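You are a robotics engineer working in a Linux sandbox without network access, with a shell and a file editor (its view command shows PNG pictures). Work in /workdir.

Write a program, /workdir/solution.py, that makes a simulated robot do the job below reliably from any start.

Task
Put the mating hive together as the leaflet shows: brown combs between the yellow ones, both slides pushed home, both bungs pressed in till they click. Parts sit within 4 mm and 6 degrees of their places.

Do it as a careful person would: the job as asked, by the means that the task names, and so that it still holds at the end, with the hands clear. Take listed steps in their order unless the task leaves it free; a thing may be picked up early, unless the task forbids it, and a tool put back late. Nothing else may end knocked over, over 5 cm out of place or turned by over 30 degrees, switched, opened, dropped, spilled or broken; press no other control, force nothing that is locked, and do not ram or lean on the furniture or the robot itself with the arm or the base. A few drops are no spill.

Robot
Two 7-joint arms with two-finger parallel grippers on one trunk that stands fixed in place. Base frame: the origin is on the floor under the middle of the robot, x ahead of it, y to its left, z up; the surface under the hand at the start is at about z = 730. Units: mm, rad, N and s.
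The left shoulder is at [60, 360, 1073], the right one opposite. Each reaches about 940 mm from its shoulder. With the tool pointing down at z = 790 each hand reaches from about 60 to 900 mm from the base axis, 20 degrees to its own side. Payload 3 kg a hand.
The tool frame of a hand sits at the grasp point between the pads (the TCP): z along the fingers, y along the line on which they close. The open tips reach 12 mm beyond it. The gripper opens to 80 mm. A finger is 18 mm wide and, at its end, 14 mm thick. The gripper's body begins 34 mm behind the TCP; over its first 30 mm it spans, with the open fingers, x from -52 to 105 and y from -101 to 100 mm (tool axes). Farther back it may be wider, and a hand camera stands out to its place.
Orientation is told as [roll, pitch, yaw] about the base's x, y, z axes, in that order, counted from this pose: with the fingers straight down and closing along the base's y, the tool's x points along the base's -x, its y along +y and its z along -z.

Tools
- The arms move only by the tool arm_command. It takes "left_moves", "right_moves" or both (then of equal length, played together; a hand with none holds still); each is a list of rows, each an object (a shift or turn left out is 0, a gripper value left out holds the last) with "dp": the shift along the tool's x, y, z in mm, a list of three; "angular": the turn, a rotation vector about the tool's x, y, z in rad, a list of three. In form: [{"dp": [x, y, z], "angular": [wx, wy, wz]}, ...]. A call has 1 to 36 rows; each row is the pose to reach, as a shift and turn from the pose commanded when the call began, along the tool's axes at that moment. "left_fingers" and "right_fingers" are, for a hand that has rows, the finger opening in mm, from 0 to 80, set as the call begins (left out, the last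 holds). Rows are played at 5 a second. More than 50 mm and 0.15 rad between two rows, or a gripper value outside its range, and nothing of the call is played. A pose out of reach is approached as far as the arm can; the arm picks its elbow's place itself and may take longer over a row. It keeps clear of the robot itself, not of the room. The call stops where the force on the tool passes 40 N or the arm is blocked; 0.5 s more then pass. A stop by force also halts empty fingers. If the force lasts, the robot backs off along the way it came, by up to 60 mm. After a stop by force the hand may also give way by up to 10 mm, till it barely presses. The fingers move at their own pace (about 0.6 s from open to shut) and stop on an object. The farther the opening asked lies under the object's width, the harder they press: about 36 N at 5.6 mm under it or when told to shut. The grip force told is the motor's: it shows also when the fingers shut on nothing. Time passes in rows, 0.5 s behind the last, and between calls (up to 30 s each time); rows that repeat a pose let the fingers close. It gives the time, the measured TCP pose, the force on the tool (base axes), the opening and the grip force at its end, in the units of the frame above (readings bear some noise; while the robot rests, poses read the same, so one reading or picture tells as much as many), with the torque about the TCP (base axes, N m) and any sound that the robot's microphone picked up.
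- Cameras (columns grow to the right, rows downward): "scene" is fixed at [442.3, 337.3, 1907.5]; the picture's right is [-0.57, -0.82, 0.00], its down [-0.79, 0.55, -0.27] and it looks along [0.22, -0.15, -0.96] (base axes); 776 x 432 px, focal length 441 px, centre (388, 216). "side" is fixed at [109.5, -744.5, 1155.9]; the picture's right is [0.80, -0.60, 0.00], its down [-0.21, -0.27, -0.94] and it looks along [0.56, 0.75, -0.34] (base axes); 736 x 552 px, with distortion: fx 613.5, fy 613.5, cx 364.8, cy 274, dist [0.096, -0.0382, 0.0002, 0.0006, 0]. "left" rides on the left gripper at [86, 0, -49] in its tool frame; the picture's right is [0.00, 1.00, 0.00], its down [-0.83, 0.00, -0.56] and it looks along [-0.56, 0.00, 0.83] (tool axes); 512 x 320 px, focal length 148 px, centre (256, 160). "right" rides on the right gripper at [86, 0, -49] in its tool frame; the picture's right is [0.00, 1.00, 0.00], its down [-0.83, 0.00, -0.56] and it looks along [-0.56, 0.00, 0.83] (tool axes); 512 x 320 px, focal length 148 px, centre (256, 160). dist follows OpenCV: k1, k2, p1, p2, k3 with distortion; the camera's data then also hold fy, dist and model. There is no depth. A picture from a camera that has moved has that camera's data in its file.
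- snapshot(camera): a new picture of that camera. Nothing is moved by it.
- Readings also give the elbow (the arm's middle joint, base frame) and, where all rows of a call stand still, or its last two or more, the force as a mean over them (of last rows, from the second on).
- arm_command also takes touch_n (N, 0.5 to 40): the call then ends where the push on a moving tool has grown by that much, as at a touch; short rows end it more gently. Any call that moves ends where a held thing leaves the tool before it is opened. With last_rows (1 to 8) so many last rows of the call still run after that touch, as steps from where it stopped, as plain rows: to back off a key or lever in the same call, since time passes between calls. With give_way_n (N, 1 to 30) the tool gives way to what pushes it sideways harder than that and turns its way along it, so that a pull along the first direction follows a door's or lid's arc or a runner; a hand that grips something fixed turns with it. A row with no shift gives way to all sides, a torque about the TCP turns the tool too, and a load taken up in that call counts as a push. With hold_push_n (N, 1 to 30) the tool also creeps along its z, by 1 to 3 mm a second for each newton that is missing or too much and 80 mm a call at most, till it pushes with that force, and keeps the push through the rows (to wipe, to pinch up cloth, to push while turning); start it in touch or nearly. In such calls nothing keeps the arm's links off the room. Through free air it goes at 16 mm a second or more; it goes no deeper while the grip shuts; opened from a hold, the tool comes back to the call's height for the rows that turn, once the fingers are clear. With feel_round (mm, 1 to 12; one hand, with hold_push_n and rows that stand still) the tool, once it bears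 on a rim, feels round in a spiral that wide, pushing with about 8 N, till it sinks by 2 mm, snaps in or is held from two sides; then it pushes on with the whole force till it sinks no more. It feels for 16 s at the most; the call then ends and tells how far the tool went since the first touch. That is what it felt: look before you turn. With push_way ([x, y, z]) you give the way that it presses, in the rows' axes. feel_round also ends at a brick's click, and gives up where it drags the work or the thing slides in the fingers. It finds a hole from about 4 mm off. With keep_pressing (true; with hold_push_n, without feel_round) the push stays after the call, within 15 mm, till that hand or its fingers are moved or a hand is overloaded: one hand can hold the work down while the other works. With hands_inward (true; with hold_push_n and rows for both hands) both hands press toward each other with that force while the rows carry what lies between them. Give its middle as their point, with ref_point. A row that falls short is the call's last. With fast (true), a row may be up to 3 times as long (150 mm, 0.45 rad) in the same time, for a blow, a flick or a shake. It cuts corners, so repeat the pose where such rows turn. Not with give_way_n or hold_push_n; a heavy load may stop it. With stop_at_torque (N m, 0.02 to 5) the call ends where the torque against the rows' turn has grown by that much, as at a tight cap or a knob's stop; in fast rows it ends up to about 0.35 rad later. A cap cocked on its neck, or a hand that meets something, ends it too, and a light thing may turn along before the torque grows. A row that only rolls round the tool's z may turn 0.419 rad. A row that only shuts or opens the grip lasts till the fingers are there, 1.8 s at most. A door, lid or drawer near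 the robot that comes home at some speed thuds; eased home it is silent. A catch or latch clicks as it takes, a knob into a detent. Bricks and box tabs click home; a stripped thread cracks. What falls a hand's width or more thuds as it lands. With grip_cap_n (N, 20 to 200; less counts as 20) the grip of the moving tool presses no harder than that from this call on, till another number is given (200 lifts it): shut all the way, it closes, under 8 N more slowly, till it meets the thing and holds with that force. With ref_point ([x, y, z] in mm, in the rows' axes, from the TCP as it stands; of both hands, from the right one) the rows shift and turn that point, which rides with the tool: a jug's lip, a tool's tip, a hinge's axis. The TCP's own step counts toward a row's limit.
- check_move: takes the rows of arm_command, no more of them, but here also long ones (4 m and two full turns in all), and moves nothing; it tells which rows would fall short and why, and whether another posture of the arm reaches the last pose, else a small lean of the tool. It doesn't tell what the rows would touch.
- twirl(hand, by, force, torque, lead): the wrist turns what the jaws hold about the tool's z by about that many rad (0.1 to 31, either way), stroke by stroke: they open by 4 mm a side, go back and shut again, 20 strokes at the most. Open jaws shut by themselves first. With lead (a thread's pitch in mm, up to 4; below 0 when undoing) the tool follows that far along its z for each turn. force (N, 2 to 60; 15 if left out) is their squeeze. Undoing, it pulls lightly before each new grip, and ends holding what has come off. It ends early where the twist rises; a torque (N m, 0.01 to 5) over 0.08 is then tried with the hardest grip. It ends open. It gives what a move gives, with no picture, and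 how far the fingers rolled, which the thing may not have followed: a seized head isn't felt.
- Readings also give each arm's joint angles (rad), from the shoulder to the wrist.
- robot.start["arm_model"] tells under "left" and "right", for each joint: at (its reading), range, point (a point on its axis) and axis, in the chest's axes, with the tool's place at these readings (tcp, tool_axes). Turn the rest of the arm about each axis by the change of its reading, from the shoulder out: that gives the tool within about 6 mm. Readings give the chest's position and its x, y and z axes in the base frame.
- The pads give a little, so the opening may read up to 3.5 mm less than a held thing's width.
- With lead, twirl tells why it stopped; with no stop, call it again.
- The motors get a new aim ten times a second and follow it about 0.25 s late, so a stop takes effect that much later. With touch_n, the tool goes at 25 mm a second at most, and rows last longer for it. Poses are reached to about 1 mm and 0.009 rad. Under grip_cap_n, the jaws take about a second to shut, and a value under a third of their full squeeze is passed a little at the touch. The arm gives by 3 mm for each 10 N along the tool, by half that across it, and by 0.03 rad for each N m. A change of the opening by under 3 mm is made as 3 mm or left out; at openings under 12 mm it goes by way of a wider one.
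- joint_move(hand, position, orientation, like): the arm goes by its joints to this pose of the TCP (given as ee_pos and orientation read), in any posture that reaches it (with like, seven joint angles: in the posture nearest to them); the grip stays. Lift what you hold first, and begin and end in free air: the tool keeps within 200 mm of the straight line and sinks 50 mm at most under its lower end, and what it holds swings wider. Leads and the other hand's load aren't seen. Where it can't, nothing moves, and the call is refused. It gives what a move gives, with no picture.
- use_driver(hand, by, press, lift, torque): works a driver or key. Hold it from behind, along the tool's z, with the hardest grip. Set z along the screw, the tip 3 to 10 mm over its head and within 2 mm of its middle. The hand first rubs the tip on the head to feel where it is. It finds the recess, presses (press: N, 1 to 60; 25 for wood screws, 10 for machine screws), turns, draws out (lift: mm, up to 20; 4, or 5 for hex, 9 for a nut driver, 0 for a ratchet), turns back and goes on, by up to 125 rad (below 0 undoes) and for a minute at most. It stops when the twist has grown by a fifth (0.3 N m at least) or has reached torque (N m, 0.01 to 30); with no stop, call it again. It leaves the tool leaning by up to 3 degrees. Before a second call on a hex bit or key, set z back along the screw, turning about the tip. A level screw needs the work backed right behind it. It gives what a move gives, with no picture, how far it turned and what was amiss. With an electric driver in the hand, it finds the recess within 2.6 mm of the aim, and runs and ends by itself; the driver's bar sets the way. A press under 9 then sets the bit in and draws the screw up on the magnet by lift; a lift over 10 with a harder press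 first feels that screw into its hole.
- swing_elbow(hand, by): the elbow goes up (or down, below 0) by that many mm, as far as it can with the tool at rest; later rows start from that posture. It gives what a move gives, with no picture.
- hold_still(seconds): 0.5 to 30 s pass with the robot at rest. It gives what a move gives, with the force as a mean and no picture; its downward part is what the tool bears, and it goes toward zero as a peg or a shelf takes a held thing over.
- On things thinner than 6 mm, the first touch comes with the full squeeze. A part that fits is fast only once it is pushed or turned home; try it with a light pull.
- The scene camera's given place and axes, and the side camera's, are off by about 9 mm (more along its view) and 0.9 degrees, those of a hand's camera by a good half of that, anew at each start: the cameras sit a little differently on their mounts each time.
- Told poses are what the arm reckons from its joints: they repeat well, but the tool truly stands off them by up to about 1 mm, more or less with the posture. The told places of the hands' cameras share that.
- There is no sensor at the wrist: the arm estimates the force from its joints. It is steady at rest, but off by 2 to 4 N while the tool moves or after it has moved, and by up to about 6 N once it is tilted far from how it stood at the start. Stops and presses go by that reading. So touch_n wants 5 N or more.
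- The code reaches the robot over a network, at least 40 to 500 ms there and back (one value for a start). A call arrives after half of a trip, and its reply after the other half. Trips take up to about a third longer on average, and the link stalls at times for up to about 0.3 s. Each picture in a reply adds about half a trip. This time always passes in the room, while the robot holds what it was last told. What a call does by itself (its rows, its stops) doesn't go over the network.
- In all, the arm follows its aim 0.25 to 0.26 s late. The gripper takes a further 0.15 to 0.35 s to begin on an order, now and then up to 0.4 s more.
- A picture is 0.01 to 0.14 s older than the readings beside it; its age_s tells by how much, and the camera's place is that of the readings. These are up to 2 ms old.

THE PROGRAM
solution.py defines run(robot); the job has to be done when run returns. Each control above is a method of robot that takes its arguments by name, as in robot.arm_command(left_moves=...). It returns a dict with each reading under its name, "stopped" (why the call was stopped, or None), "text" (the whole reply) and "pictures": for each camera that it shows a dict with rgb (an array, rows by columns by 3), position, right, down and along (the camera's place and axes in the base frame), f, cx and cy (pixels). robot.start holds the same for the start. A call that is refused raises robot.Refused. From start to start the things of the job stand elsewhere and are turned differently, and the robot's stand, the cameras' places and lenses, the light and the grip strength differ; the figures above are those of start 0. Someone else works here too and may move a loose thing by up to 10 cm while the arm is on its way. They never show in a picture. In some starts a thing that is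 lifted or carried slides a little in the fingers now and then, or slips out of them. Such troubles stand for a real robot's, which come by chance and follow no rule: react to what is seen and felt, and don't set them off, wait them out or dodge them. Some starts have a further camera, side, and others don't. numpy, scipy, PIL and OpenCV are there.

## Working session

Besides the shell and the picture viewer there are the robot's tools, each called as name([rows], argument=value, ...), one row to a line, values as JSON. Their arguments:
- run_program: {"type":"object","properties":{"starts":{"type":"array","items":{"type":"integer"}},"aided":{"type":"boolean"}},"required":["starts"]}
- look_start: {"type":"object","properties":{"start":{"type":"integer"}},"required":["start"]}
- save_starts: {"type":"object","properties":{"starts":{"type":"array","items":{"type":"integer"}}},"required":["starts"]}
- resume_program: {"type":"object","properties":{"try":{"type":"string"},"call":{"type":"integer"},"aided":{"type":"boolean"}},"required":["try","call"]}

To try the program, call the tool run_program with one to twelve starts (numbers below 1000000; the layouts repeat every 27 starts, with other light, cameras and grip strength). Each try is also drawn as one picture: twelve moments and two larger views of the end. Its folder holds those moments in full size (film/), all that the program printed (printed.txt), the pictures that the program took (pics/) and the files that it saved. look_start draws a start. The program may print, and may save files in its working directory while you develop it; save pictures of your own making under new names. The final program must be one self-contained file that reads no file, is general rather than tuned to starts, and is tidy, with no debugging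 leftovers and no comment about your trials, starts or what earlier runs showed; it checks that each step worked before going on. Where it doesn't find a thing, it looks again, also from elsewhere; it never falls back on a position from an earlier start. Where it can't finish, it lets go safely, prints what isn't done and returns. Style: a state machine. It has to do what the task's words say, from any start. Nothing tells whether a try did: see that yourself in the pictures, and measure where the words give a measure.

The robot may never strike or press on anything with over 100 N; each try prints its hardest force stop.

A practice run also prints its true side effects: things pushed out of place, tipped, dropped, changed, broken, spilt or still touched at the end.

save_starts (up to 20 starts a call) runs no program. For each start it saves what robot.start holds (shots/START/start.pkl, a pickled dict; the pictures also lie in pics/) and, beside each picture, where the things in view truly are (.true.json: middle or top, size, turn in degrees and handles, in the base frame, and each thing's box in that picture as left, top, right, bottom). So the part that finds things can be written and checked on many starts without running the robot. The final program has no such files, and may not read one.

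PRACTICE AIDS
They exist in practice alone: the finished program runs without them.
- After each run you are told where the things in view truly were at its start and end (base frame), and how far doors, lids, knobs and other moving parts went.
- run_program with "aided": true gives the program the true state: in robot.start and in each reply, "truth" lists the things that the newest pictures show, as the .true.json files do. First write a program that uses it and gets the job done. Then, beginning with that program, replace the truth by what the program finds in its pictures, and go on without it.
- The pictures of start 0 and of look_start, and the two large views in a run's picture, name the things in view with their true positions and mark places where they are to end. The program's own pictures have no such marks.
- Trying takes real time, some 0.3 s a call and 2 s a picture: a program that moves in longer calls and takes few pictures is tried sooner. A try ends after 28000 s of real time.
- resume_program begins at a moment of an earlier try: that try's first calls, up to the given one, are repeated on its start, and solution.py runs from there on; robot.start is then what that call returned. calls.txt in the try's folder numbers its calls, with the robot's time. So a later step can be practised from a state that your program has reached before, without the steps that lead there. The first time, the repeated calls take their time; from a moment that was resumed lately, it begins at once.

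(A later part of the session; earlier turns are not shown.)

run_program(starts=[4,8,16,19], aided=true)

```text
start 4: the program ran to its end; ended at 1284 s after 571 calls; force stops 0; side effects: none; picture: runs/030_start4/film.png
truly, at the start (base frame, mm): hive body middle [828.0, 88.0, 792.0], turned -98.0 degrees; floor slide middle [634.0, 66.0, 740.0], turned -87.0 degrees; entrance slide middle [631.0, -127.0, 772.0], turned -98.0 degrees; queen grid middle [622.0, -190.0, 788.0], turned -98.0 degrees; syrup feeder middle [671.0, -263.0, 779.0], turned -83.0 degrees; foundation frame middle [646.0, 346.0, 794.0], turned -92.0 degrees; comb frame middle [649.0, 466.0, 794.0], turned -92.0 degrees; comb frame middle [647.0, 386.0, 794.0], turned -92.0 degrees; comb frame middle [645.0, 306.0, 794.0], turned -92.0 degrees; foundation frame middle [648.0, 426.0, 794.0], turned -92.0 degrees; crown board middle [840.0, 470.0, 743.0], turned -94.0 degrees; hive roof middle [852.0, -343.0, 775.0], turned -93.0 degrees; cork bung middle [574.0, -318.0, 741.0], turned 35.0 degrees; cork bung middle [682.0, -337.0, 741.0], turned -8.0 degrees; slotted block middle [626.0, -164.0, 743.0], turned -98.0 degrees; frame rack middle [647.0, 386.0, 783.0], turned -92.0 degrees
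truly, at the end (base frame, mm): hive body middle [741.0, 48.0, 792.0], turned -90.0 degrees; floor slide middle [719.0, 30.0, 748.0], turned -90.0 degrees; entrance slide middle [740.0, 180.0, 785.0], turned -90.0 degrees; queen grid middle [742.0, -30.0, 800.0], turned -90.0 degrees; syrup feeder middle [742.0, -68.0, 797.0], turned -90.0 degrees; foundation frame middle [740.0, 132.0, 805.0], turned -90.0 degrees; comb frame middle [658.0, 523.0, 743.0], turned 88.0 degrees; comb frame middle [742.0, 62.0, 805.0], turned -90.0 degrees; comb frame middle [740.0, 97.0, 805.0], turned -90.0 degrees; foundation frame middle [740.0, -7.0, 805.0], turned -90.0 degrees; crown board middle [742.0, 32.0, 868.0], turned -90.0 degrees; hive roof middle [852.0, -343.0, 775.0], turned -93.0 degrees; cork bung middle [742.0, 112.0, 866.0], turned 155.0 degrees; cork bung middle [753.0, -255.0, 741.0], turned 142.0 degrees; frame rack middle [647.0, 386.0, 783.0], turned -92.0 degrees; slotted block middle [625.0, -164.0, 743.0], turned -97.0 degrees

start 8: the program ran to its end; ended at 2162 s after 1042 calls; force stops 0; side effects: none; picture: runs/030_start8/film.png
truly, at the start (base frame, mm): hive body middle [847.0, -12.0, 792.0], turned -98.0 degrees; floor slide middle [623.0, -95.0, 740.0], turned -88.0 degrees; entrance slide middle [650.0, -249.0, 772.0], turned -92.0 degrees; queen grid middle [648.0, -313.0, 788.0], turned -92.0 degrees; syrup feeder middle [629.0, -399.0, 779.0], turned -91.0 degrees; foundation frame middle [609.0, 195.0, 794.0], turned -98.0 degrees; comb frame middle [626.0, 313.0, 794.0], turned -98.0 degrees; comb frame middle [614.0, 234.0, 794.0], turned -98.0 degrees; comb frame middle [603.0, 155.0, 794.0], turned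 -98.0 degrees; foundation frame middle [620.0, 274.0, 794.0], turned -98.0 degrees; crown board middle [835.0, 414.0, 743.0], turned 64.0 degrees; hive roof middle [863.0, -381.0, 775.0], turned -75.0 degrees; cork bung middle [620.0, -491.0, 741.0], turned -14.0 degrees; cork bung middle [694.0, -504.0, 741.0], turned -11.0 degrees; slotted block middle [649.0, -286.0, 743.0], turned -92.0 degrees; frame rack middle [614.0, 234.0, 783.0], turned -98.0 degrees
truly, at the end (base frame, mm): hive body middle [739.0, -10.0, 792.0], turned -95.0 degrees; floor slide middle [716.0, -25.0, 748.0], turned -95.0 degrees; entrance slide middle [751.0, 122.0, 785.0], turned -95.0 degrees; queen grid middle [733.0, -88.0, 800.0], turned -95.0 degrees; syrup feeder middle [727.0, -125.0, 797.0], turned -95.0 degrees; foundation frame middle [734.0, -65.0, 805.0], turned -95.0 degrees; comb frame middle [511.0, 506.0, 738.0], turned 9.0 degrees; comb frame middle [741.0, 5.0, 805.0], turned -95.0 degrees; comb frame middle [743.0, 39.0, 805.0], turned -95.0 degrees; foundation frame middle [747.0, 75.0, 805.0], turned 85.0 degrees; crown board middle [738.0, -27.0, 868.0], turned 86.0 degrees; hive roof middle [863.0, -381.0, 775.0], turned -75.0 degrees; cork bung middle [733.0, -107.0, 867.0], turned 22.0 degrees; cork bung middle [744.0, 53.0, 866.0], turned -29.0 degrees; frame rack middle [615.0, 236.0, 783.0], turned -98.0 degrees; slotted block middle [649.0, -285.0, 743.0], turned -92.0 degrees

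start 16: the program ran to its end; ended at 1600 s after 617 calls; force stops 0; side effects: none; picture: runs/030_start16/film.png
truly, at the start (base frame, mm): hive body middle [808.0, 29.0, 792.0], turned -89.0 degrees; floor slide middle [611.0, 1.0, 740.0], turned -92.0 degrees; entrance slide middle [661.0, -168.0, 772.0], turned -107.0 degrees; queen grid middle [642.0, -229.0, 788.0], turned -107.0 degrees; syrup feeder middle [587.0, -341.0, 779.0], turned -92.0 degrees; foundation frame middle [612.0, 228.0, 794.0], turned -90.0 degrees; comb frame middle [612.0, 348.0, 794.0], turned -90.0 degrees; comb frame middle [612.0, 268.0, 794.0], turned -90.0 degrees; comb frame middle [613.0, 188.0, 794.0], turned -90.0 degrees; foundation frame middle [612.0, 308.0, 794.0], turned -90.0 degrees; crown board middle [809.0, 401.0, 743.0], turned 101.0 degrees; hive roof middle [916.0, -346.0, 775.0], turned 130.0 degrees; cork bung middle [680.0, -320.0, 741.0], turned -20.0 degrees; cork bung middle [697.0, -401.0, 741.0], turned -124.0 degrees; frame rack middle [612.0, 268.0, 783.0], turned -90.0 degrees; slotted block middle [650.0, -204.0, 743.0], turned -107.0 degrees
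truly, at the end (base frame, mm): hive body middle [743.0, 8.0, 792.0], turned -95.0 degrees; floor slide middle [719.0, -8.0, 748.0], turned -95.0 degrees; entrance slide middle [755.0, 140.0, 785.0], turned -95.0 degrees; queen grid middle [736.0, -70.0, 800.0], turned -95.0 degrees; syrup feeder middle [556.0, -30.0, 753.0], turned 37.0 degrees; foundation frame middle [751.0, 93.0, 805.0], turned -95.0 degrees; comb frame middle [741.0, -11.0, 805.0], turned 85.0 degrees; comb frame middle [748.0, 58.0, 805.0], turned -95.0 degrees; comb frame middle [745.0, 23.0, 805.0], turned -95.0 degrees; foundation frame middle [738.0, -46.0, 805.0], turned 85.0 degrees; crown board middle [741.0, -11.0, 868.0], turned 84.0 degrees; hive roof middle [916.0, -346.0, 775.0], turned 130.0 degrees; cork bung middle [639.0, -271.0, 747.0], turned 157.0 degrees; cork bung middle [749.0, 69.0, 866.0], turned -39.0 degrees; frame rack middle [612.0, 268.0, 783.0], turned -90.0 degrees; slotted block middle [650.0, -204.0, 743.0], turned -106.0 degrees

start 19: the program ran to its end; ended at 1481 s after 631 calls; force stops 0; side effects: none; picture: runs/030_start19/film.png
truly, at the start (base frame, mm): hive body middle [818.0, 22.0, 792.0], turned -89.0 degrees; floor slide middle [618.0, 12.0, 740.0], turned -75.0 degrees; entrance slide middle [650.0, -161.0, 772.0], turned -87.0 degrees; queen grid middle [653.0, -225.0, 788.0], turned -87.0 degrees; syrup feeder middle [694.0, -345.0, 779.0], turned -98.0 degrees; foundation frame middle [634.0, 255.0, 794.0], turned -78.0 degrees; comb frame middle [610.0, 373.0, 794.0], turned -78.0 degrees; comb frame middle [626.0, 295.0, 794.0], turned -78.0 degrees; comb frame middle [642.0, 216.0, 794.0], turned -78.0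 degrees; foundation frame middle [618.0, 334.0, 794.0], turned -78.0 degrees; crown board middle [834.0, 363.0, 743.0], turned -79.0 degrees; hive roof middle [949.0, -300.0, 775.0], turned -23.0 degrees; cork bung middle [590.0, -317.0, 741.0], turned -6.0 degrees; cork bung middle [725.0, -470.0, 741.0], turned 7.0 degrees; frame rack middle [626.0, 295.0, 783.0], turned -78.0 degrees; slotted block middle [652.0, -199.0, 743.0], turned -87.0 degrees
truly, at the end (base frame, mm): hive body middle [731.0, 27.0, 792.0], turned -90.0 degrees; floor slide middle [709.0, 9.0, 748.0], turned -90.0 degrees; entrance slide middle [710.0, 111.0, 785.0], turned 90.0 degrees; queen grid middle [730.0, -52.0, 800.0], turned -90.0 degrees; syrup feeder middle [763.0, -193.0, 766.0], turned -3.0 degrees; foundation frame middle [731.0, -28.0, 805.0], turned -90.0 degrees; comb frame middle [730.0, 6.0, 805.0], turned -90.0 degrees; comb frame middle [732.0, 76.0, 805.0], turned -90.0 degrees; comb frame middle [731.0, 41.0, 805.0], turned -90.0 degrees; foundation frame middle [732.0, 111.0, 812.0], turned -90.0 degrees; crown board middle [732.0, 8.0, 870.0], turned -91.0 degrees; hive roof middle [951.0, -301.0, 775.0], turned -23.0 degrees; cork bung middle [684.0, -220.0, 773.0], turned -69.0 degrees; cork bung middle [732.0, -72.0, 867.0], turned 37.0 degrees; frame rack middle [625.0, 295.0, 783.0], turned -79.0 degrees; slotted block middle [652.0, -198.0, 743.0], turned -88.0 degrees
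```

```bash
cd /workdir && cat > dev/sd <<'EOF'
#!/bin/bash
# summary of a drop run
for f in /workdir/runs/$1*/log.txt; do echo "== $f"; awk '/^[A-Z]+ \[/{split($0,a,"#");split(a[2],b," ");n=b[1];st=$1} /^DROP|^GIVEN|^   found|^Not done|Error|^   TRUE/{print "#" n, $0;d=1;next} /^[a-z][a-z 0-9]*: /{if($0!~/on purpose/)print "#" n, st, $0;next} /^CHOOSE/{if(p=="CHECK")d=0} /^[A-Z]+ \[/{p=$1} /^   plan/&&d{print "#" n,$0}' $f | sed "s/'//g;s/the force on the tool changed.*/TOUCH/" | cut -c1-${2:-190}; done
EOF
chmod +x dev/sd; dev/sd 030
```

```text
== /workdir/runs/030_start16/log.txt
#58 DROP gate 7 24 [ 683. -117.  910.]
#65    TRUE [(gate, [662.0, -100.0, 735.0], -88.0, 68)]
#70    found gate (663.4 -138.7 731.9 y-87.5 l69.0) m0.74 w0.65 err[-0.3 -0.3  0. ] yaw-87/-88 tilt68
#79    plan body right (810.9 10.8 730.0 y-89.8 l0.0) -> (830.0 -20.0 730.0 y-80.0 l0.0) grip [ 36. -62. 101.] tilt 0
#92    plan gate right (663.4 -138.7 731.9 y-87.5 l69.0) -> (609.2 33.3 731.9 y60.0 l69.0) grip [ 0.  0. 58.] tilt 27
#110    plan gate left (609.3 33.3 731.9 y60.0 l69.0) -> (620.0 -118.9 730.5 y90.0 l14.0) grip [ 0.  0. 58.] tilt 26
#128    plan gate left (620.6 -126.6 732.0 y56.5 l90.0) -> (805.8 117.1 746.5 y-80.0 l0.0) grip [-18.   0.  67.] tilt 55
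#195 DROP feeder 11 18 [ 668. -208.  916.]
#202    TRUE [(feeder, [556.0, -30.0, 753.0], 37.0, 89)]
#206    found feeder (585.2 -70.3 752.1 y31.5 l89.7) m0.72 w0.68 err[-0.6 -1.1 -0.7] yaw31/37 tilt89
#214 PLAN feeder: no way to do it
#214    TRUE [(feeder, [556.0, -30.0, 753.0], 37.0, 89)]
#238 PLAN feeder: no way to do it
#238 GIVEN UP feeder
#238    plan comb left (612.6 186.7 748.0 y-89.5 l0.0) -> (742.8 23.1 759.0 y-95.0 l0.0) grip [ 0.  0. 90.] tilt 0
#241 DROP comb 12 15 [728.  42. 913.]
#248    TRUE [(comb, [612.0, 348.0, 794.0], -90.0, 0), (comb, [612.0, 268.0, 794.0], -90.0, 0), (comb, [749.0, 58.0, 857.0], -94.0, 35)]
#252    found comb (723.8 58.5 817.5 y85.9 l34.4) m0.71 w0.66 err[ 0.7 -1.3 -1.5] yaw85/-94 tilt35
#261    plan comb left (723.8 58.5 817.5 y85.9 l34.4) -> (742.8 23.1 759.0 y85.0 l0.0) grip [ 0.  0. 93.] tilt 35
#346 DROP comb 9 22 [653. 237. 913.]
#353    TRUE [(comb, [611.0, 264.0, 847.0], -84.0, 42), (comb, [748.0, 58.0, 805.0], -95.0, 0), (comb, [745.0, 23.0, 805.0], -95.0, 0)]
#357    found comb (638.2 277.6 810.8 y-83.8 l41.6) m0.72 w0.69 err[ 0.1 -0.6 -1.8] yaw-83/-84 tilt42
#365    plan comb left (638.2 277.6 810.8 y-83.8 l41.6) -> (741.6 -12.4 759.0 y84.9 l0.1) grip [ 0.  0. 92.] tilt 20
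#416 DROP foundation 12 14 [744.  97. 913.]
#423    TRUE [(foundation, [753.0, 84.0, 858.0], -100.0, 38), (foundation, [738.0, -46.0, 805.0], 85.0, 0)]
#426    found foundation (730.2 100.1 821.6 y80.2 l38.5) m0.72 w0.67 err[ 0.1 -1.2 -0.4] yaw80/-100 tilt38
#435    plan foundation right (730.2 100.1 821.6 y80.2 l38.5) -> (750.5 92.0 758.9 y84.9 l0.0) grip [  0.   0. 101.] tilt 35
#459 APPROACH crown board: the crown isnt where it was
#463    TRUE [(crown, [854.0, 326.0, 743.0], 101.0, 0)]
#465    found crown (854.9 324.7 730.0 y-79.1 l0.0) m0.85 w0.81 err[ 0.9 -1.3 -0. ] yaw-79/101 tilt0
#477    plan crown left (854.9 324.7 730.0 y-79.1 l0.0) -> (739.6 -10.1 854.9 y-95.2 l0.0) grip [ 0.  0. 23.] tilt 10
#504 DROP bung 6 26 [ 671. -303.  888.]
#511    TRUE [(bung, [639.0, -271.0, 747.0], 157.0, 93), (bung, [697.0, -401.0, 741.0], -124.0, 0)]
#516 SEARCH bung 1: the bung isnt where it was
#548    TRUE [(bung, [639.0, -271.0, 747.0], 157.0, 93), (bung, [697.0, -401.0, 741.0], -124.0, 0)]
#549    found bung (983.6 157.6 785.1 y-16.6 l128.4) m0.66 w0.49 err[336.2 431.2  31.2] yaw-16/157 tilt93
#582    plan bung right (695.7 -401.0 730.0 y0.1 l0.0) -> (749.2 68.0 855.3 y84.5 l0.2) grip [ 0.  0. 25.] tilt 15
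#613 PLAN bung 2: no way to do it
#613    TRUE [(bung, [639.0, -271.0, 747.0], 157.0, 93), (bung, [749.0, 69.0, 866.0], -39.0, 0)]
#615 PLAN bung 2: no way to do it
#615 GIVEN UP bung 2
== /workdir/runs/030_start19/log.txt
#57 DROP gate 8 24 [689. -90. 910.]
#64    TRUE [(gate, [668.0, -89.0, 739.0], -69.0, 67)]
#69    found gate (674.0 -130.9 726.9 y-75.5 l65.6) m0.77 w0.71 err[ 0.4  1.8 -2.6] yaw-75/-74 tilt68
#80    plan gate right (674.0 -130.9 726.9 y-75.5 l65.6) -> (570.5 113.7 730.5 y-60.0 l14.0) grip [ 0.  0. 64.] tilt 38
#97    plan gate left (567.6 119.0 732.0 y124.9 l90.0) -> (822.1 143.3 746.5 y-89.0 l0.0) grip [-18.   0.  67.] tilt 45
#166 DROP feeder 8 18 [ 704. -272.  916.]
#173    TRUE [(feeder, [751.0, -203.0, 771.0], -2.0, 89)]
#177    found feeder (758.5 -250.5 765.6 y-5.0 l87.6) m0.76 w0.74 err[-0.1  0.7 -0.4] yaw-5/-3 tilt89
#185 PLAN feeder: no way to do it
#185    TRUE [(feeder, [757.0, -202.0, 768.0], -3.0, 89)]
#209 PLAN feeder: no way to do it
#209 GIVEN UP feeder
#209    plan comb left (642.5 216.2 748.0 y101.6 l0.0) -> (731.1 42.5 759.0 y89.8 l0.0) grip [ 0.  0. 90.] tilt 0
#212 DROP comb 10 14 [709.  86. 912.]
#219    TRUE [(comb, [610.0, 373.0, 794.0], -78.0, 0), (comb, [626.0, 295.0, 794.0], -78.0, 0), (comb, [734.0, 113.0, 857.0], -88.0, 34)]
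#223    found comb (709.1 113.5 817.8 y91.6 l34.5) m0.69 w0.62 err[ 1.2 -0.3 -1.3] yaw91/-88 tilt34
#231    plan comb left (709.1 113.5 817.8 y91.6 l34.5) -> (731.1 42.5 759.0 y89.8 l0.0) grip [ 0.  0. 93.] tilt 28
#235    plan comb left (703.6 113.2 820.6 y91.3 l37.0) -> (731.1 42.5 759.0 y89.8 l0.0) grip [ 0.  0. 93.] tilt 28
#284 DROP comb 12 22 [671. 191. 912.]
#291    TRUE [(comb, [648.0, 174.0, 790.0], -89.0, 21), (comb, [732.0, 76.0, 805.0], -90.0, 0), (comb, [731.0, 41.0, 805.0], -90.0, 0)]
#295    found comb (665.7 179.5 742.8 y96.6 l16.9) m0.69 w0.64 err[ 0.5 -0.5 -0.2] yaw96/-83 tilt16
#304    plan comb right (665.7 179.5 742.8 y96.6 l16.9) -> (731.5 6.6 758.9 y89.9 l0.1) grip [ 0.  0. 90.] tilt 0
#356 DROP foundation 12 16 [708. 157. 913.]
#363    TRUE [(foundation, [731.0, -28.0, 805.0], -90.0, 0), (foundation, [702.0, 177.0, 794.0], -87.0, 1)]
#366    found foundation (703.2 175.6 747.2 y-87.5 l0.3) m0.70 w0.65 err[ 1.1 -0.5 -0.8] yaw-87/-87 tilt0
#375    plan foundation left (703.2 175.6 747.2 y-87.5 l0.3) -> (731.7 112.8 758.9 y-90.0 l0.1) grip [  0.   0. 100.] tilt 10
#384 INSERT yellow frame by the entrance: the left arm stopped: stopped in row 14 (left hand): TOUCH
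#387    TRUE [(foundation, [731.0, -28.0, 805.0], -90.0, 0), (foundation, [732.0, 113.0, 868.0], -90.0, 1)]
#397 CHECK yellow frame by the entrance: the foundation isnt where it was
#399    TRUE [(foundation, [731.0, -28.0, 805.0], -90.0, 0), (foundation, [702.0, 176.0, 794.0], -88.0, 0)]
#401    found foundation (703.4 176.3 747.3 y92.1 l0.5) m0.73 w0.68 err[ 1.1 -0.  -0.7] yaw92/-88 tilt0
#412    plan foundation left (703.4 176.3 747.3 y92.1 l0.5) -> (731.3 112.2 759.0 y89.9 l0.1) grip [ 0.  0. 98.] tilt 0
#465 GRIP bung 1: the bung isnt where it was
#467    TRUE [(bung, [639.0, -279.0, 741.0], 3.0, 0), (bung, [725.0, -470.0, 741.0], 7.0, 0)]
#469    found bung (637.8 -277.8 730.0 y0.1 l0.0) m0.60 w0.52 err[-1.2  1.2  0.2] yaw0/3 tilt0
#471    plan bung right (637.8 -277.8 730.0 y0.1 l0.0) -> (731.7 -72.1 855.8 y29.7 l0.7) grip [ 0.  0. 25.] tilt 15
#475 GRIP bung 1: the fingers didnt get hold of the part
#478    TRUE [(bung, [639.0, -279.0, 741.0], 3.0, 0), (bung, [725.0, -470.0, 741.0], 7.0, 0)]
#504    plan bung right (638.8 -278.0 730.0 y0.1 l0.0) -> (731.5 -71.7 855.9 y29.6 l0.7) grip [ 0.  0. 25.] tilt 15
#507 GRIP bung 1: the fingers didnt get hold of the part
#510    TRUE [(bung, [639.0, -279.0, 741.0], 3.0, 0), (bung, [725.0, -470.0, 741.0], 7.0, 0)]
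#512    plan bung right (638.4 -277.6 730.0 y0.1 l0.0) -> (731.5 -71.7 855.9 y-0.4 l0.7) grip [ 0.  0. 25.] tilt 14
#516 DROP bung 9 17 [ 673. -201.  889.]
#523    TRUE [(bung, [684.0, -220.0, 773.0], -69.0, 91), (bung, [725.0, -470.0, 741.0], 7.0, 0)]
#528 SEARCH bung 1: the bung isnt where it was
#563    TRUE [(bung, [684.0, -220.0, 773.0], -69.0, 91), (bung, [725.0, -470.0, 741.0], 7.0, 0)]
#564    found bung (958.2 134.2 793.2 y-1.9 l144.1) m0.62 w0.49 err[267.6 354.3  11.1] yaw-1/-69 tilt91
#597    plan bung right (724.4 -469.0 730.0 y-0.2 l0.0) -> (731.5 -71.7 855.9 y29.6 l0.7) grip [ 0.  0. 23.] tilt 1
#627 PLAN bung 2: no way to do it
#627    TRUE [(bung, [684.0, -220.0, 773.0], -69.0, 91), (bung, [732.0, -72.0, 867.0], 37.0, 1)]
#629 PLAN bung 2: no way to do it
#629 GIVEN UP bung 2
== /workdir/runs/030_start4/log.txt
#24 APPROACH floor slide: the floor isnt where it was
#27    TRUE [(floor, [620.0, 121.0, 740.0], -86.0, 0)]
#29    found floor (572.4 117.6 730.0 y-85.6 l0.0) m0.76 w0.69 err[ 0.7  0.3 -0.3] yaw-85/-86 tilt0
#31    plan floor right (572.4 117.6 730.0 y-85.6 l0.0) -> (756.3 80.2 738.6 y-98.2 l0.0) grip [  0. -24.  17.] tilt 22
#78 DROP gate 8 23 [675. -63. 909.]
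#85    TRUE [(gate, [627.0, 0.0, 735.0], -67.0, 68)]
#90    found gate (641.6 -36.1 731.9 y-67.4 l69.0) m0.76 w0.68 err[-0.2 -0.6  0. ] yaw-67/-67 tilt68
#99    plan gate right (641.6 -36.1 731.9 y-67.4 l69.0) -> (620.0 158.9 730.5 y-90.0 l14.0) grip [ 0.  0. 58.] tilt 26
#117    plan gate left (619.9 166.3 732.0 y-83.4 l90.0) -> (820.6 127.7 746.5 y-90.2 l0.0) grip [-18.   0.  67.] tilt 35
#223 DROP feeder 6 15 [ 682. -230.  917.]
#230    TRUE [(feeder, [674.0, -254.0, 782.0], -78.0, 11)]
#234    found feeder (675.7 -264.0 730.0 y101.2 l0.0) m0.76 w0.73 err[-0.3  0.   0.2] yaw101/-78 tilt0
#242    plan feeder right (675.7 -264.0 730.0 y101.2 l0.0) -> (742.6 -66.0 747.0 y90.2 l0.0) grip [ 0.  0. 91.] tilt 0
#270 DROP comb 10 20 [686. 247. 913.]
#277    TRUE [(comb, [649.0, 466.0, 794.0], -92.0, 0), (comb, [674.0, 269.0, 776.0], -88.0, 2), (comb, [645.0, 306.0, 794.0], -92.0, 0)]
#281    found comb (673.6 266.5 729.5 y91.6 l0.3) m0.71 w0.66 err[-0.7 -0.4 -0.5] yaw91/-88 tilt0
#292    plan comb left (673.6 266.5 729.5 y91.6 l0.3) -> (741.1 62.7 759.0 y90.0 l0.0) grip [ 0.  0. 96.] tilt 0
#341 DROP comb 6 24 [660. 416. 914.]
#348    TRUE [(comb, [658.0, 523.0, 743.0], 87.0, 94), (comb, [742.0, 62.0, 805.0], -90.0, 0), (comb, [740.0, 97.0, 805.0], -90.0, 0)]
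#352    found comb (639.5 479.4 741.6 y-43.3 l90.7) m0.62 w0.56 err[-0.2 -1.4 -2. ] yaw-43/88 tilt94
#360    plan comb left (639.5 479.4 741.6 y-43.3 l90.7) -> (665.6 -240.0 779.6 y-90.0 l82.4) grip [-8. 66. 87.] tilt 60
#364 GRIP brown comb 3: the fingers didnt get hold of the part
#367    TRUE [(comb, [658.0, 523.0, 743.0], 88.0, 94), (comb, [742.0, 62.0, 805.0], -90.0, 0), (comb, [740.0, 97.0, 805.0], -90.0, 0)]
#393 PLAN brown comb 3: no way to do it
#393    TRUE [(comb, [658.0, 523.0, 743.0], 88.0, 94), (comb, [742.0, 62.0, 805.0], -90.0, 0), (comb, [740.0, 97.0, 805.0], -90.0, 0)]
#394 PLAN brown comb 3: no way to do it
#394 GIVEN UP brown comb 3
#394    plan foundation left (647.8 426.1 748.0 y88.3 l0.0) -> (740.8 -6.8 759.0 y90.2 l0.0) grip [ 0.  0. 98.] tilt 0
#420 DROP foundation 9 16 [693. 241. 913.]
#427    TRUE [(foundation, [690.0, 243.0, 776.0], -94.0, 1), (foundation, [740.0, -7.0, 805.0], -90.0, 0)]
#430    found foundation (690.1 243.2 730.0 y-93.7 l0.0) m0.70 w0.57 err[ 0.1 -0.8 -0. ] yaw-93/-94 tilt0
#438    plan foundation left (690.1 243.2 730.0 y-93.7 l0.0) -> (740.0 133.1 758.9 y-89.8 l0.0) grip [ 0.  0. 98.] tilt 0
#491 DROP bung 11 27 [ 698. -212.  909.]
#498    TRUE [(bung, [574.0, -318.0, 741.0], 35.0, 0), (bung, [753.0, -255.0, 741.0], 142.0, 180)]
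#503    found bung (749.5 -258.8 730.0 y-0.2 l0.0) m0.58 w0.49 err[-3.5 -3.8  0.2] yaw0/142 tilt180
#534    plan bung right (749.5 -258.8 730.0 y-0.2 l0.0) -> (741.2 111.6 855.4 y30.1 l0.0) grip [ 0.  0. 25.] tilt 15
#537    plan bung right (573.4 -317.3 730.0 y0.3 l0.0) -> (741.2 111.6 855.4 y120.1 l0.0) grip [ 0.  0. 25.] tilt 15
#568 PLAN bung 2: no way to do it
#568    TRUE [(bung, [742.0, 112.0, 866.0], 155.0, 0), (bung, [753.0, -255.0, 741.0], 142.0, 180)]
#570 PLAN bung 2: no way to do it
#570 GIVEN UP bung 2
== /workdir/runs/030_start8/log.txt
#89 GRIP entrance slide: the block isnt where it was
#91    TRUE [(gate, [650.0, -249.0, 772.0], -92.0, 3), (block, [649.0, -286.0, 743.0], -92.0, 0)]
#93    found block (647.8 -285.9 730.0 y-91.8 l0.0) m0.64 w0.52 err[-1.2  0.1 -0.2] yaw-91/-92 tilt0
#119    plan gate left (649.0 -260.8 735.4 y-91.0 l2.0) -> (820.0 121.7 746.5 y-90.0 l0.0) grip [-18.   0.  67.] tilt 35
#122 DROP gate 5 27 [ 652. -246.  910.]
#129    TRUE [(gate, [636.0, -239.0, 750.0], 127.0, 98)]
#134    found gate (638.1 -277.7 760.8 y102.9 l95.5) m0.76 w0.69 err[ 0.3 -1.  -0.5] yaw102/88 tilt96
#146    plan gate right (638.1 -277.7 760.8 y102.9 l95.5) -> (570.5 33.7 730.5 y-60.0 l14.0) grip [ 0.  0. 58.] tilt 50
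#163    plan gate left (569.8 34.8 732.0 y109.6 l90.0) -> (820.0 121.7 746.5 y-90.0 l0.0) grip [-18.   0.  67.] tilt 55
#168    plan gate left (568.1 41.2 732.0 y105.4 l90.0) -> (820.0 121.7 746.5 y-90.0 l0.0) grip [-18.   0.  67.] tilt 55
#233 DROP feeder 10 19 [ 672. -282.  916.]
#240    TRUE [(feeder, [664.0, -298.0, 805.0], -86.0, 1)]
#244    found feeder (664.7 -298.9 757.4 y93.3 l0.3) m0.72 w0.69 err[-0.6 -0.9  1.6] yaw93/-86 tilt0
#252    plan feeder right (664.7 -298.9 757.4 y93.3 l0.3) -> (731.5 -124.7 747.0 y85.0 l0.0) grip [ 0.  0. 91.] tilt 0
#280 DROP comb 5 17 [626. 214. 913.]
#287    TRUE [(comb, [626.0, 313.0, 794.0], -98.0, 0), (comb, [615.0, 234.0, 794.0], -99.0, 1), (comb, [603.0, 155.0, 794.0], -98.0, 0)]
#291    found comb (614.2 234.6 747.5 y-98.9 l0.2) m0.72 w0.62 err[-0.9  0.7 -0.5] yaw-98/-99 tilt0
#302    plan comb left (614.2 234.6 747.5 y-98.9 l0.2) -> (743.0 2.2 759.0 y-95.2 l0.0) grip [ 0.  0. 90.] tilt 0
#309 CARRY brown comb 2: the left arm stopped: stopped in row 7 (left hand): the held thing left the tool; the commanded pose is now the measured one
#310    TRUE [(comb, [626.0, 314.0, 794.0], -99.0, 0), (comb, [616.0, 235.0, 794.0], -99.0, 0), (comb, [603.0, 156.0, 794.0], -99.0, 0)]
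#314    found comb (614.0 234.4 747.7 y-98.9 l0.9) m0.74 w0.65 err[-2.   0.2 -0.3] yaw-98/-99 tilt0
#322    plan comb left (614.0 234.4 747.7 y-98.9 l0.9) -> (743.0 2.2 759.0 y-95.2 l0.0) grip [ 0.  0. 90.] tilt 0
#406 DROP comb 8 43 [636. 281. 933.]
#413    TRUE [(comb, [519.0, 508.0, 746.0], -26.0, 85), (comb, [746.0, 3.0, 805.0], -95.0, 0), (comb, [749.0, 39.0, 805.0], -95.0, 0)]
#416 SEARCH brown comb 3: the comb isnt where it was
#447    TRUE [(comb, [511.0, 506.0, 738.0], 9.0, 90), (comb, [746.0, 3.0, 805.0], -95.0, 0), (comb, [749.0, 39.0, 805.0], -95.0, 0)]
#448    found comb (604.8 219.9 774.9 y81.9 l50.5) m0.63 w0.56 err[-138.3  215.9   -0.9] yaw81/-95 tilt0
#459    plan comb left (604.8 219.9 774.9 y81.9 l50.5) -> (590.0 -160.0 730.0 y-30.0 l0.0) grip [  0.   0. 102.] tilt 10
#462 GRIP brown comb 3: the fingers didnt get hold of the part
#466    TRUE [(comb, [511.0, 506.0, 738.0], 9.0, 90), (comb, [746.0, 3.0, 805.0], -95.0, 0), (comb, [749.0, 39.0, 805.0], -95.0, 0)]
#468    plan foundation left (619.9 275.4 748.0 y-98.3 l0.0) -> (590.0 -160.0 730.0 y-150.0 l0.0) grip [ 0.  0. 98.] tilt 0
#475 CARRY brown comb 3: the left arm stopped: stopped in row 6 (left hand): the held thing left the tool; the commanded pose is now the measured one
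#476    TRUE [(comb, [511.0, 506.0, 738.0], 9.0, 90), (comb, [746.0, 3.0, 805.0], -95.0, 0), (comb, [749.0, 39.0, 805.0], -95.0, 0)]
#480    found foundation (620.9 274.1 747.4 y-98.7 l0.7) m0.73 w0.60 err[-0.8 -0.3 -0.6] yaw-98/-99 tilt0
#488    plan comb left (609.5 217.4 773.4 y80.0 l50.4) -> (590.0 -160.0 730.0 y-30.0 l0.0) grip [  0.   0. 102.] tilt 10
#491    plan comb left (609.2 228.2 774.9 y81.4 l37.6) -> (741.2 -30.8 759.0 y-95.2 l0.0) grip [ 0.  0. 91.] tilt 10
#494    plan comb left (614.2 244.0 770.6 y79.8 l35.3) -> (741.2 -30.8 759.0 y-95.2 l0.0) grip [ 0.  0. 91.] tilt 10
#497    plan comb left (632.4 257.5 763.0 y81.2 l23.6) -> (741.2 -30.8 759.0 y-95.2 l0.0) grip [ 0.  0. 91.] tilt 10
#500    plan comb left (636.2 262.2 759.3 y81.4 l19.9) -> (741.2 -30.8 759.0 y-95.2 l0.0) grip [ 0.  0. 97.] tilt 10
#503    plan comb left (638.0 248.8 757.9 y81.7 l18.4) -> (741.2 -30.8 759.0 y-95.2 l0.0) grip [ 0.  0. 91.] tilt 10
#506    plan comb left (622.2 255.9 752.1 y81.3 l12.9) -> (741.2 -30.8 759.0 y-95.2 l0.0) grip [ 0.  0. 91.] tilt 10
#561 APPROACH yellow frame by the entrance: the foundation isnt where it was
#565    TRUE [(foundation, [737.0, -66.0, 805.0], -95.0, 0), (foundation, [741.0, -30.0, 805.0], 85.0, 0)]
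#567    found foundation (739.6 -28.5 758.3 y-95.3 l1.0) m0.76 w0.68 err[-1.4  0.7 -0.7] yaw-95/85 tilt0
#600    plan foundation left (739.6 -28.5 758.3 y-95.3 l1.0) -> (750.9 73.3 759.0 y-95.4 l0.0) grip [  0.   0. 100.] tilt 10
#603 DROP foundation 8 10 [750.  65. 913.]
#610    TRUE [(foundation, [737.0, -66.0, 805.0], -95.0, 0), (foundation, [752.0, 74.0, 805.0], 85.0, 0)]
#613    found foundation (751.8 77.8 759.3 y-95.3 l1.8) m0.79 w0.72 err[-0.4  2.3  0.2] yaw-95/85 tilt0
#622    plan body right (741.1 -29.8 730.0 y-95.4 l0.0) -> (740.0 -30.0 730.0 y-90.0 l0.0) grip [ 90. -62. 101.] tilt 0
#636    plan body right (736.7 -30.5 730.0 y-90.0 l0.0) -> (740.0 -30.0 730.0 y-95.0 l0.0) grip [ 90. -62. 101.] tilt 0
#649    plan body right (735.9 -29.8 730.0 y-94.5 l0.0) -> (740.0 -30.0 730.0 y-90.0 l0.0) grip [ 90. -62. 101.] tilt 0
#662    plan body right (737.6 -31.3 730.0 y-90.2 l0.0) -> (740.0 -30.0 730.0 y-95.0 l0.0) grip [ 90. -62. 101.] tilt 0
#675    plan body right (736.6 -29.7 730.0 y-94.4 l0.0) -> (740.0 -30.0 730.0 y-90.0 l0.0) grip [ 90. -62. 101.] tilt 0
#688    plan body right (737.5 -31.2 730.0 y-89.9 l0.0) -> (740.0 -30.0 730.0 y-95.0 l0.0) grip [ 90. -62. 101.] tilt 0
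#701    plan body right (736.2 -29.8 730.0 y-94.6 l0.0) -> (740.0 -30.0 730.0 y-90.0 l0.0) grip [ 90. -62. 101.] tilt 0
#714    plan body right (737.6 -30.6 730.0 y-89.9 l0.0) -> (740.0 -30.0 730.0 y-95.0 l0.0) grip [ 90. -62. 101.] tilt 0
#727    plan body right (735.8 -29.0 730.0 y-94.2 l0.0) -> (740.0 -30.0 730.0 y-90.0 l0.0) grip [ 90. -62. 101.] tilt 0
#740    plan body right (737.5 -29.3 730.0 y-90.0 l0.0) -> (740.0 -30.0 730.0 y-95.0 l0.0) grip [ 90. -62. 101.] tilt 0
#753    plan body right (736.6 -29.4 730.0 y-94.4 l0.0) -> (740.0 -30.0 730.0 y-90.0 l0.0) grip [ 90. -62. 101.] tilt 0
#766    plan body right (737.3 -30.2 730.0 y-90.0 l0.0) -> (740.0 -30.0 730.0 y-95.0 l0.0) grip [ 90. -62. 101.] tilt 0
#779    plan body right (735.9 -29.5 730.0 y-94.3 l0.0) -> (740.0 -30.0 730.0 y-90.0 l0.0) grip [ 90. -62. 101.] tilt 0
#792    plan body right (737.4 -30.8 730.0 y-90.2 l0.0) -> (740.0 -30.0 730.0 y-95.0 l0.0) grip [ 90. -62. 101.] tilt 0
#805    plan body right (736.5 -28.7 730.0 y-94.5 l0.0) -> (740.0 -30.0 730.0 y-90.0 l0.0) grip [ 90. -62. 101.] tilt 0
#818    plan body right (736.9 -29.8 730.0 y-90.1 l0.0) -> (740.0 -30.0 730.0 y-95.0 l0.0) grip [ 90. -62. 101.] tilt 0
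#831    plan body right (736.6 -29.3 730.0 y-94.4 l0.0) -> (740.0 -30.0 730.0 y-90.0 l0.0) grip [ 90. -62. 101.] tilt 0
#844    plan body right (737.5 -30.6 730.0 y-90.0 l0.0) -> (740.0 -30.0 730.0 y-95.0 l0.0) grip [ 90. -62. 101.] tilt 0
#857    plan body right (736.6 -29.8 730.0 y-94.6 l0.0) -> (740.0 -30.0 730.0 y-95.0 l0.0) grip [ 90. -62. 101.] tilt 0
#857 GIVEN UP yellow frame by the entrance
#857    plan crown left (835.5 415.0 730.0 y-115.9 l0.0) -> (736.6 -29.8 855.0 y-94.6 l0.0) grip [ 0.  0. 23.] tilt 10
#885 DROP bung 5 32 [ 691. -506.  884.]
#892    TRUE [(bung, [620.0, -491.0, 741.0], -14.0, 0), (bung, [692.0, -503.0, 741.0], -11.0, 0)]
#897    found bung (691.4 -504.2 730.0 y0.9 l0.0) m0.54 w0.51 err[-0.6 -1.2  0.2] yaw0/-11 tilt0
#916    plan bung right (691.4 -504.2 730.0 y0.9 l0.0) -> (745.4 52.6 855.8 y25.2 l0.1) grip [ 0.  0. 25.] tilt 15
#923 CARRY bung 1: the right arm stopped: stopped in row 11 (right hand): the held thing left the tool; the commanded pose is now the measured one
#925    TRUE [(bung, [620.0, -491.0, 741.0], -14.0, 0), (bung, [686.0, -452.0, 742.0], -54.0, 2)]
#930    found bung (685.5 -453.7 730.0 y0.0 l0.0) m0.52 w0.49 err[-0.5 -0.7  0.2] yaw0/-54 tilt0
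#947    plan bung right (685.5 -453.7 730.0 y0.0 l0.0) -> (745.4 52.6 855.8 y25.2 l0.1) grip [ 0.  0. 25.] tilt 15
#982 DROP bung 13 24 [ 670. -314.  889.]
#989    TRUE [(bung, [664.0, -457.0, 741.0], 7.0, 0), (bung, [744.0, 52.0, 866.0], -29.0, 0)]
#994    found bung (663.2 -457.0 729.1 y-169.2 l0.9) m0.56 w0.54 err[-1.  -0.1 -0.7] yaw-169/7 tilt0
#1011    plan bung right (663.2 -457.0 729.1 y-169.2 l0.9) -> (731.8 -107.0 855.8 y-154.3 l0.1) grip [ 0.  0. 25.] tilt 15
```

```bash
cd /workdir && dev/lg 030_start19 80 75
```

```text
CHOOSE [entrance slide] #80 188s cpu41
PLAN [entrance slide] #80 188s cpu41
   plan gate right (674.0 -130.9 726.9 y-75.5 l65.6) -> (570.5 113.7 730.5 y-60.0 l14.0) grip [ 0.  0. 64.] tilt 38
APPROACH [entrance slide] #80 188s cpu42
     #81 209s r 24r {fingers: 68.0} [653.7, -62.5, 838.1] F[-1.0, 0.8, 0.4] op68.0  
   see v[82, 83] gate m0.78 w0.64 n93 g1.4 d[ 0.2 -1.4 -0.4] 2.1deg err[ 0.5  0.4 -3. ] yaw-76/-74 tilt68
GRIP [entrance slide] #83 209s cpu42
     #84 211s r 6r  [653.8, -62.8, 794.6] F[-1.8, 0.3, 1.9] op68.0  
   see v[85] gate m0.77 w0.59 n92 g1.0 d[-0.  -0.1  0.2] 1.4deg err[ 0.5  0.3 -2.8] yaw-74/-74 tilt68
     #86 216s r 20r {touch_n: 9} [657.6, -76.0, 753.1] F[-0.3, -0.8, 0.4] op68.0  
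     #87 218s r 4r {fingers: 0.0} [657.6, -76.0, 753.2] F[-0.1, -0.7, 0.5] op60.1  
CARRY [entrance slide] #87 218s cpu43
     #88 220s r 8r  [657.9, -76.1, 775.3] F[-0.2, -1.1, 0.9] op60.1  
     #89 226s r 26r  [578.2, 100.2, 802.4] F[-0.1, 0.9, 0.8] op60.1  
INSERT [entrance slide] #89 226s cpu43
   see v[90, 91] gate(held) m0.75 w0.61 n106 g0.8 d[ 0.3 -0.  -0.5] 1.5deg err[-1.1  2.7 -0.2] yaw-60/-60 tilt12
     #92 228s r 3r {touch_n: 10} [578.5, 100.0, 798.1] F[0.4, 1.3, 0.0] op60.1  
     #93 230s r 10r {touch_n: 7} [577.9, 100.1, 791.5] F[0.3, 0.9, 1.4] op60.1  
RELEASE [entrance slide] #93 230s cpu43
     #94 232s r 4r {fingers: 68.0} [578.0, 100.0, 790.2] F[0.2, 0.2, -0.1] op68.0  
     #95 234s r 7r  [580.2, 95.5, 840.4] F[0.3, 3.3, -1.9] op68.0  
CHECK [entrance slide] #95 234s cpu43
   see v[96, 97] gate m0.70 w0.56 n112 g0.8 d[-3.9  7.  -0. ] 0.0deg err[ 0.1  2.  -0.2] yaw124/120 tilt90
PLAN [entrance slide] #97 234s cpu43
   plan gate left (567.6 119.0 732.0 y124.9 l90.0) -> (822.1 143.3 746.5 y-89.0 l0.0) grip [-18.   0.  67.] tilt 45
APPROACH [entrance slide] #97 234s cpu43
     #99 NOTE joint_move [0.367, -0.461, -0.517, 2.569, 0.002, 0.833, -0.998] None
     #100 251s l 22r {fingers: 34.0} [608.3, 48.8, 834.5] F[-1.5, 0.5, -0.3] op34.2  
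   see v[101, 102] gate m0.76 w0.69 n100 g1.5 d[ 0.  -0.7 -0. ] 0.0deg err[ 0.2  1.2 -0.2] yaw128/120 tilt90
GRIP [entrance slide] #102 251s cpu43
     #103 253s l 6r  [608.0, 48.1, 793.2] F[-0.8, -0.1, 0.0] op34.2  
   see v[104] gate m0.78 w0.58 n84 g1.0 d[ 0.1 -0.4 -0. ] 0.0deg err[ 0.3  0.8 -0.2] yaw145/120 tilt90
     #105 258s l 19r {touch_n: 9} [601.5, 59.5, 750.6] F[-0.1, -0.5, -0.5] op34.2  
     #106 260s l 4r {fingers: 0.0} [601.6, 59.5, 750.6] F[-0.2, -0.4, -0.6] op15.8  
CARRY [entrance slide] #106 260s cpu43
     #107 262s l 8r  [601.2, 59.5, 772.5] F[-0.4, -0.5, -1.6] op15.8  
     #108 269s l 32r  [822.4, 172.4, 880.3] F[-0.6, 2.5, -0.6] op15.8  
INSERT [entrance slide] #108 269s cpu43
   see v[109, 110] gate(held) m0.79 w0.65 n84 g0.8 d[-1.4  0.1  1.6] 1.0deg err[ 0.6 -2.6 -0.3] yaw-88/-89 tilt0
   see v[109, 110] body m0.73 w0.70 n479 g1.1 d[-1.2 -3.   0. ] 0.2deg err[ 0.9 -2.9  0.5] yaw-88/-89 tilt0
     #111 272s l 7r {touch_n: 9} [819.9, 161.0, 871.6] F[-0.5, 1.7, -0.3] op15.8  
     #112 273s l 2r {touch_n: 9} [820.0, 161.0, 871.7] F[-0.5, 1.7, -0.3] op15.8  
   see v[113, 114] gate(held) m0.78 w0.65 n81 g0.7 d[-0. -0.  0.] 0.0deg err[ 0.3 -2.5 -0.1] yaw-88/-89 tilt1
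   see v[113, 114] body m0.74 w0.71 n481 g0.8 d[0.1 0.2 0. ] 0.1deg err[ 1.  -2.7  0.5] yaw-88/-89 tilt0
     #115 276s l 10r {touch_n: 8} [820.3, 160.2, 861.4] F[0.3, 2.0, -0.3] op15.8  
   see v[116, 117] gate(held) m0.79 w0.64 n72 g0.7 d[ 0. -0.  0.] 0.0deg err[ 0.6 -3.3 -0.4] yaw-88/-89 tilt1
   see v[116, 117] body m0.73 w0.70 n481 g0.8 d[-0.1  0.1  0. ] 0.0deg err[ 1.  -2.6  0.6] yaw-88/-89 tilt0
     #118 280s l 12r {touch_n: 10} [819.6, 160.0, 819.8] F[0.0, 1.8, -1.6] op15.8  
     #119 283s l 15r {touch_n: 16} [820.3, 160.9, 815.7] F[0.3, -0.5, 0.5] op15.8 [stopped in row 14 (left hand): TOUCH] 
RELEASE [entrance slide] #119 283s cpu44
     #120 285s l 4r {fingers: 34.0} [819.7, 162.4, 815.2] F[-0.2, 1.5, -1.8] op33.8  
     #121 287s l 8r  [819.4, 177.1, 874.0] F[-0.1, 2.2, -1.6] op33.8  
CHECK [entrance slide] #121 287s cpu44
   see v[122, 123] body m0.73 w0.67 n475 g1.0 d[ 0.2 -0.2 -0. ] 0.0deg err[ 1.1 -2.8  0.5] yaw-88/-89 tilt0
   see v[122, 123] gate m0.73 w0.54 n87 g0.9 d[ 0.7 -0.1  0.1] 0.7deg err[ 1.4 -2.9 -0.1] yaw-88/-89 tilt0
   miss gate out 1.4 aside 1.6 deg 1.0 True
   miss gate out 1.4 aside 1.6 deg 1.0 True
CHOOSE [entrance slide] #123 287s cpu44
PLAN [queen grid] #123 287s cpu44
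   plan body right (823.5 1.4 730.0 y-88.8 l0.0) -> (730.0 10.0 730.0 y-90.0 l0.0) grip [ 36. -62. 101.] tilt 0
APPROACH [queen grid] #123 287s cpu45
     #125 298s r 21r {fingers: 36.0} [762.0, -35.9, 900.5] F[-0.2, -0.3, -0.5] op36.4  
   see v[126, 127] body m0.69 w0.66 n664 g0.9 d[-1.1  3.2 -0.2] 0.1deg err[0.  0.4 0.4] yaw-88/-89 tilt0
GRIP [queen grid] #127 298s cpu46
     #128 302s r 6r  [760.6, -32.4, 858.0] F[0.3, -0.9, 0.4] op36.4  
   see v[129] body m0.63 w0.53 n462 g0.5 d[-0.   0.6  0. ] 0.2deg err[-0.   1.   0.4] yaw-88/-89 tilt0
     #130 306s r 13r {touch_n: 9} [761.2, -32.5, 830.4] F[-0.3, 1.0, -0.8] op36.4  
     #131 308s r 4r {fingers: 0.0} [761.2, -32.5, 830.4] F[-0.3, 0.4, -0.8] op14.0  
DRAG [queen grid] #131 308s cpu47
     #132 311s r 14r  [667.5, -26.8, 842.7] F[-1.0, -0.3, -8.6] op14.0  
     #133 313s r 8r  [667.6, -26.5, 831.4] F[0.7, 0.4, -6.3] op14.0  
     #134 315s r 4r {fingers: 36.0} [668.0, -26.1, 830.7] F[-0.7, -0.1, 1.0] op36.0  
     #135 317s r 8r  [667.8, -25.9, 900.9] F[-1.4, 0.3, 1.7] op36.0  
   see v[136, 137] body m0.69 w0.65 n645 g0.9 d[ 0.4 -1.1 -0.1] 0.1deg err[-0.9  0.6  0.4] yaw-90/-90 tilt0
PLAN [queen grid] #137 317s cpu47
```

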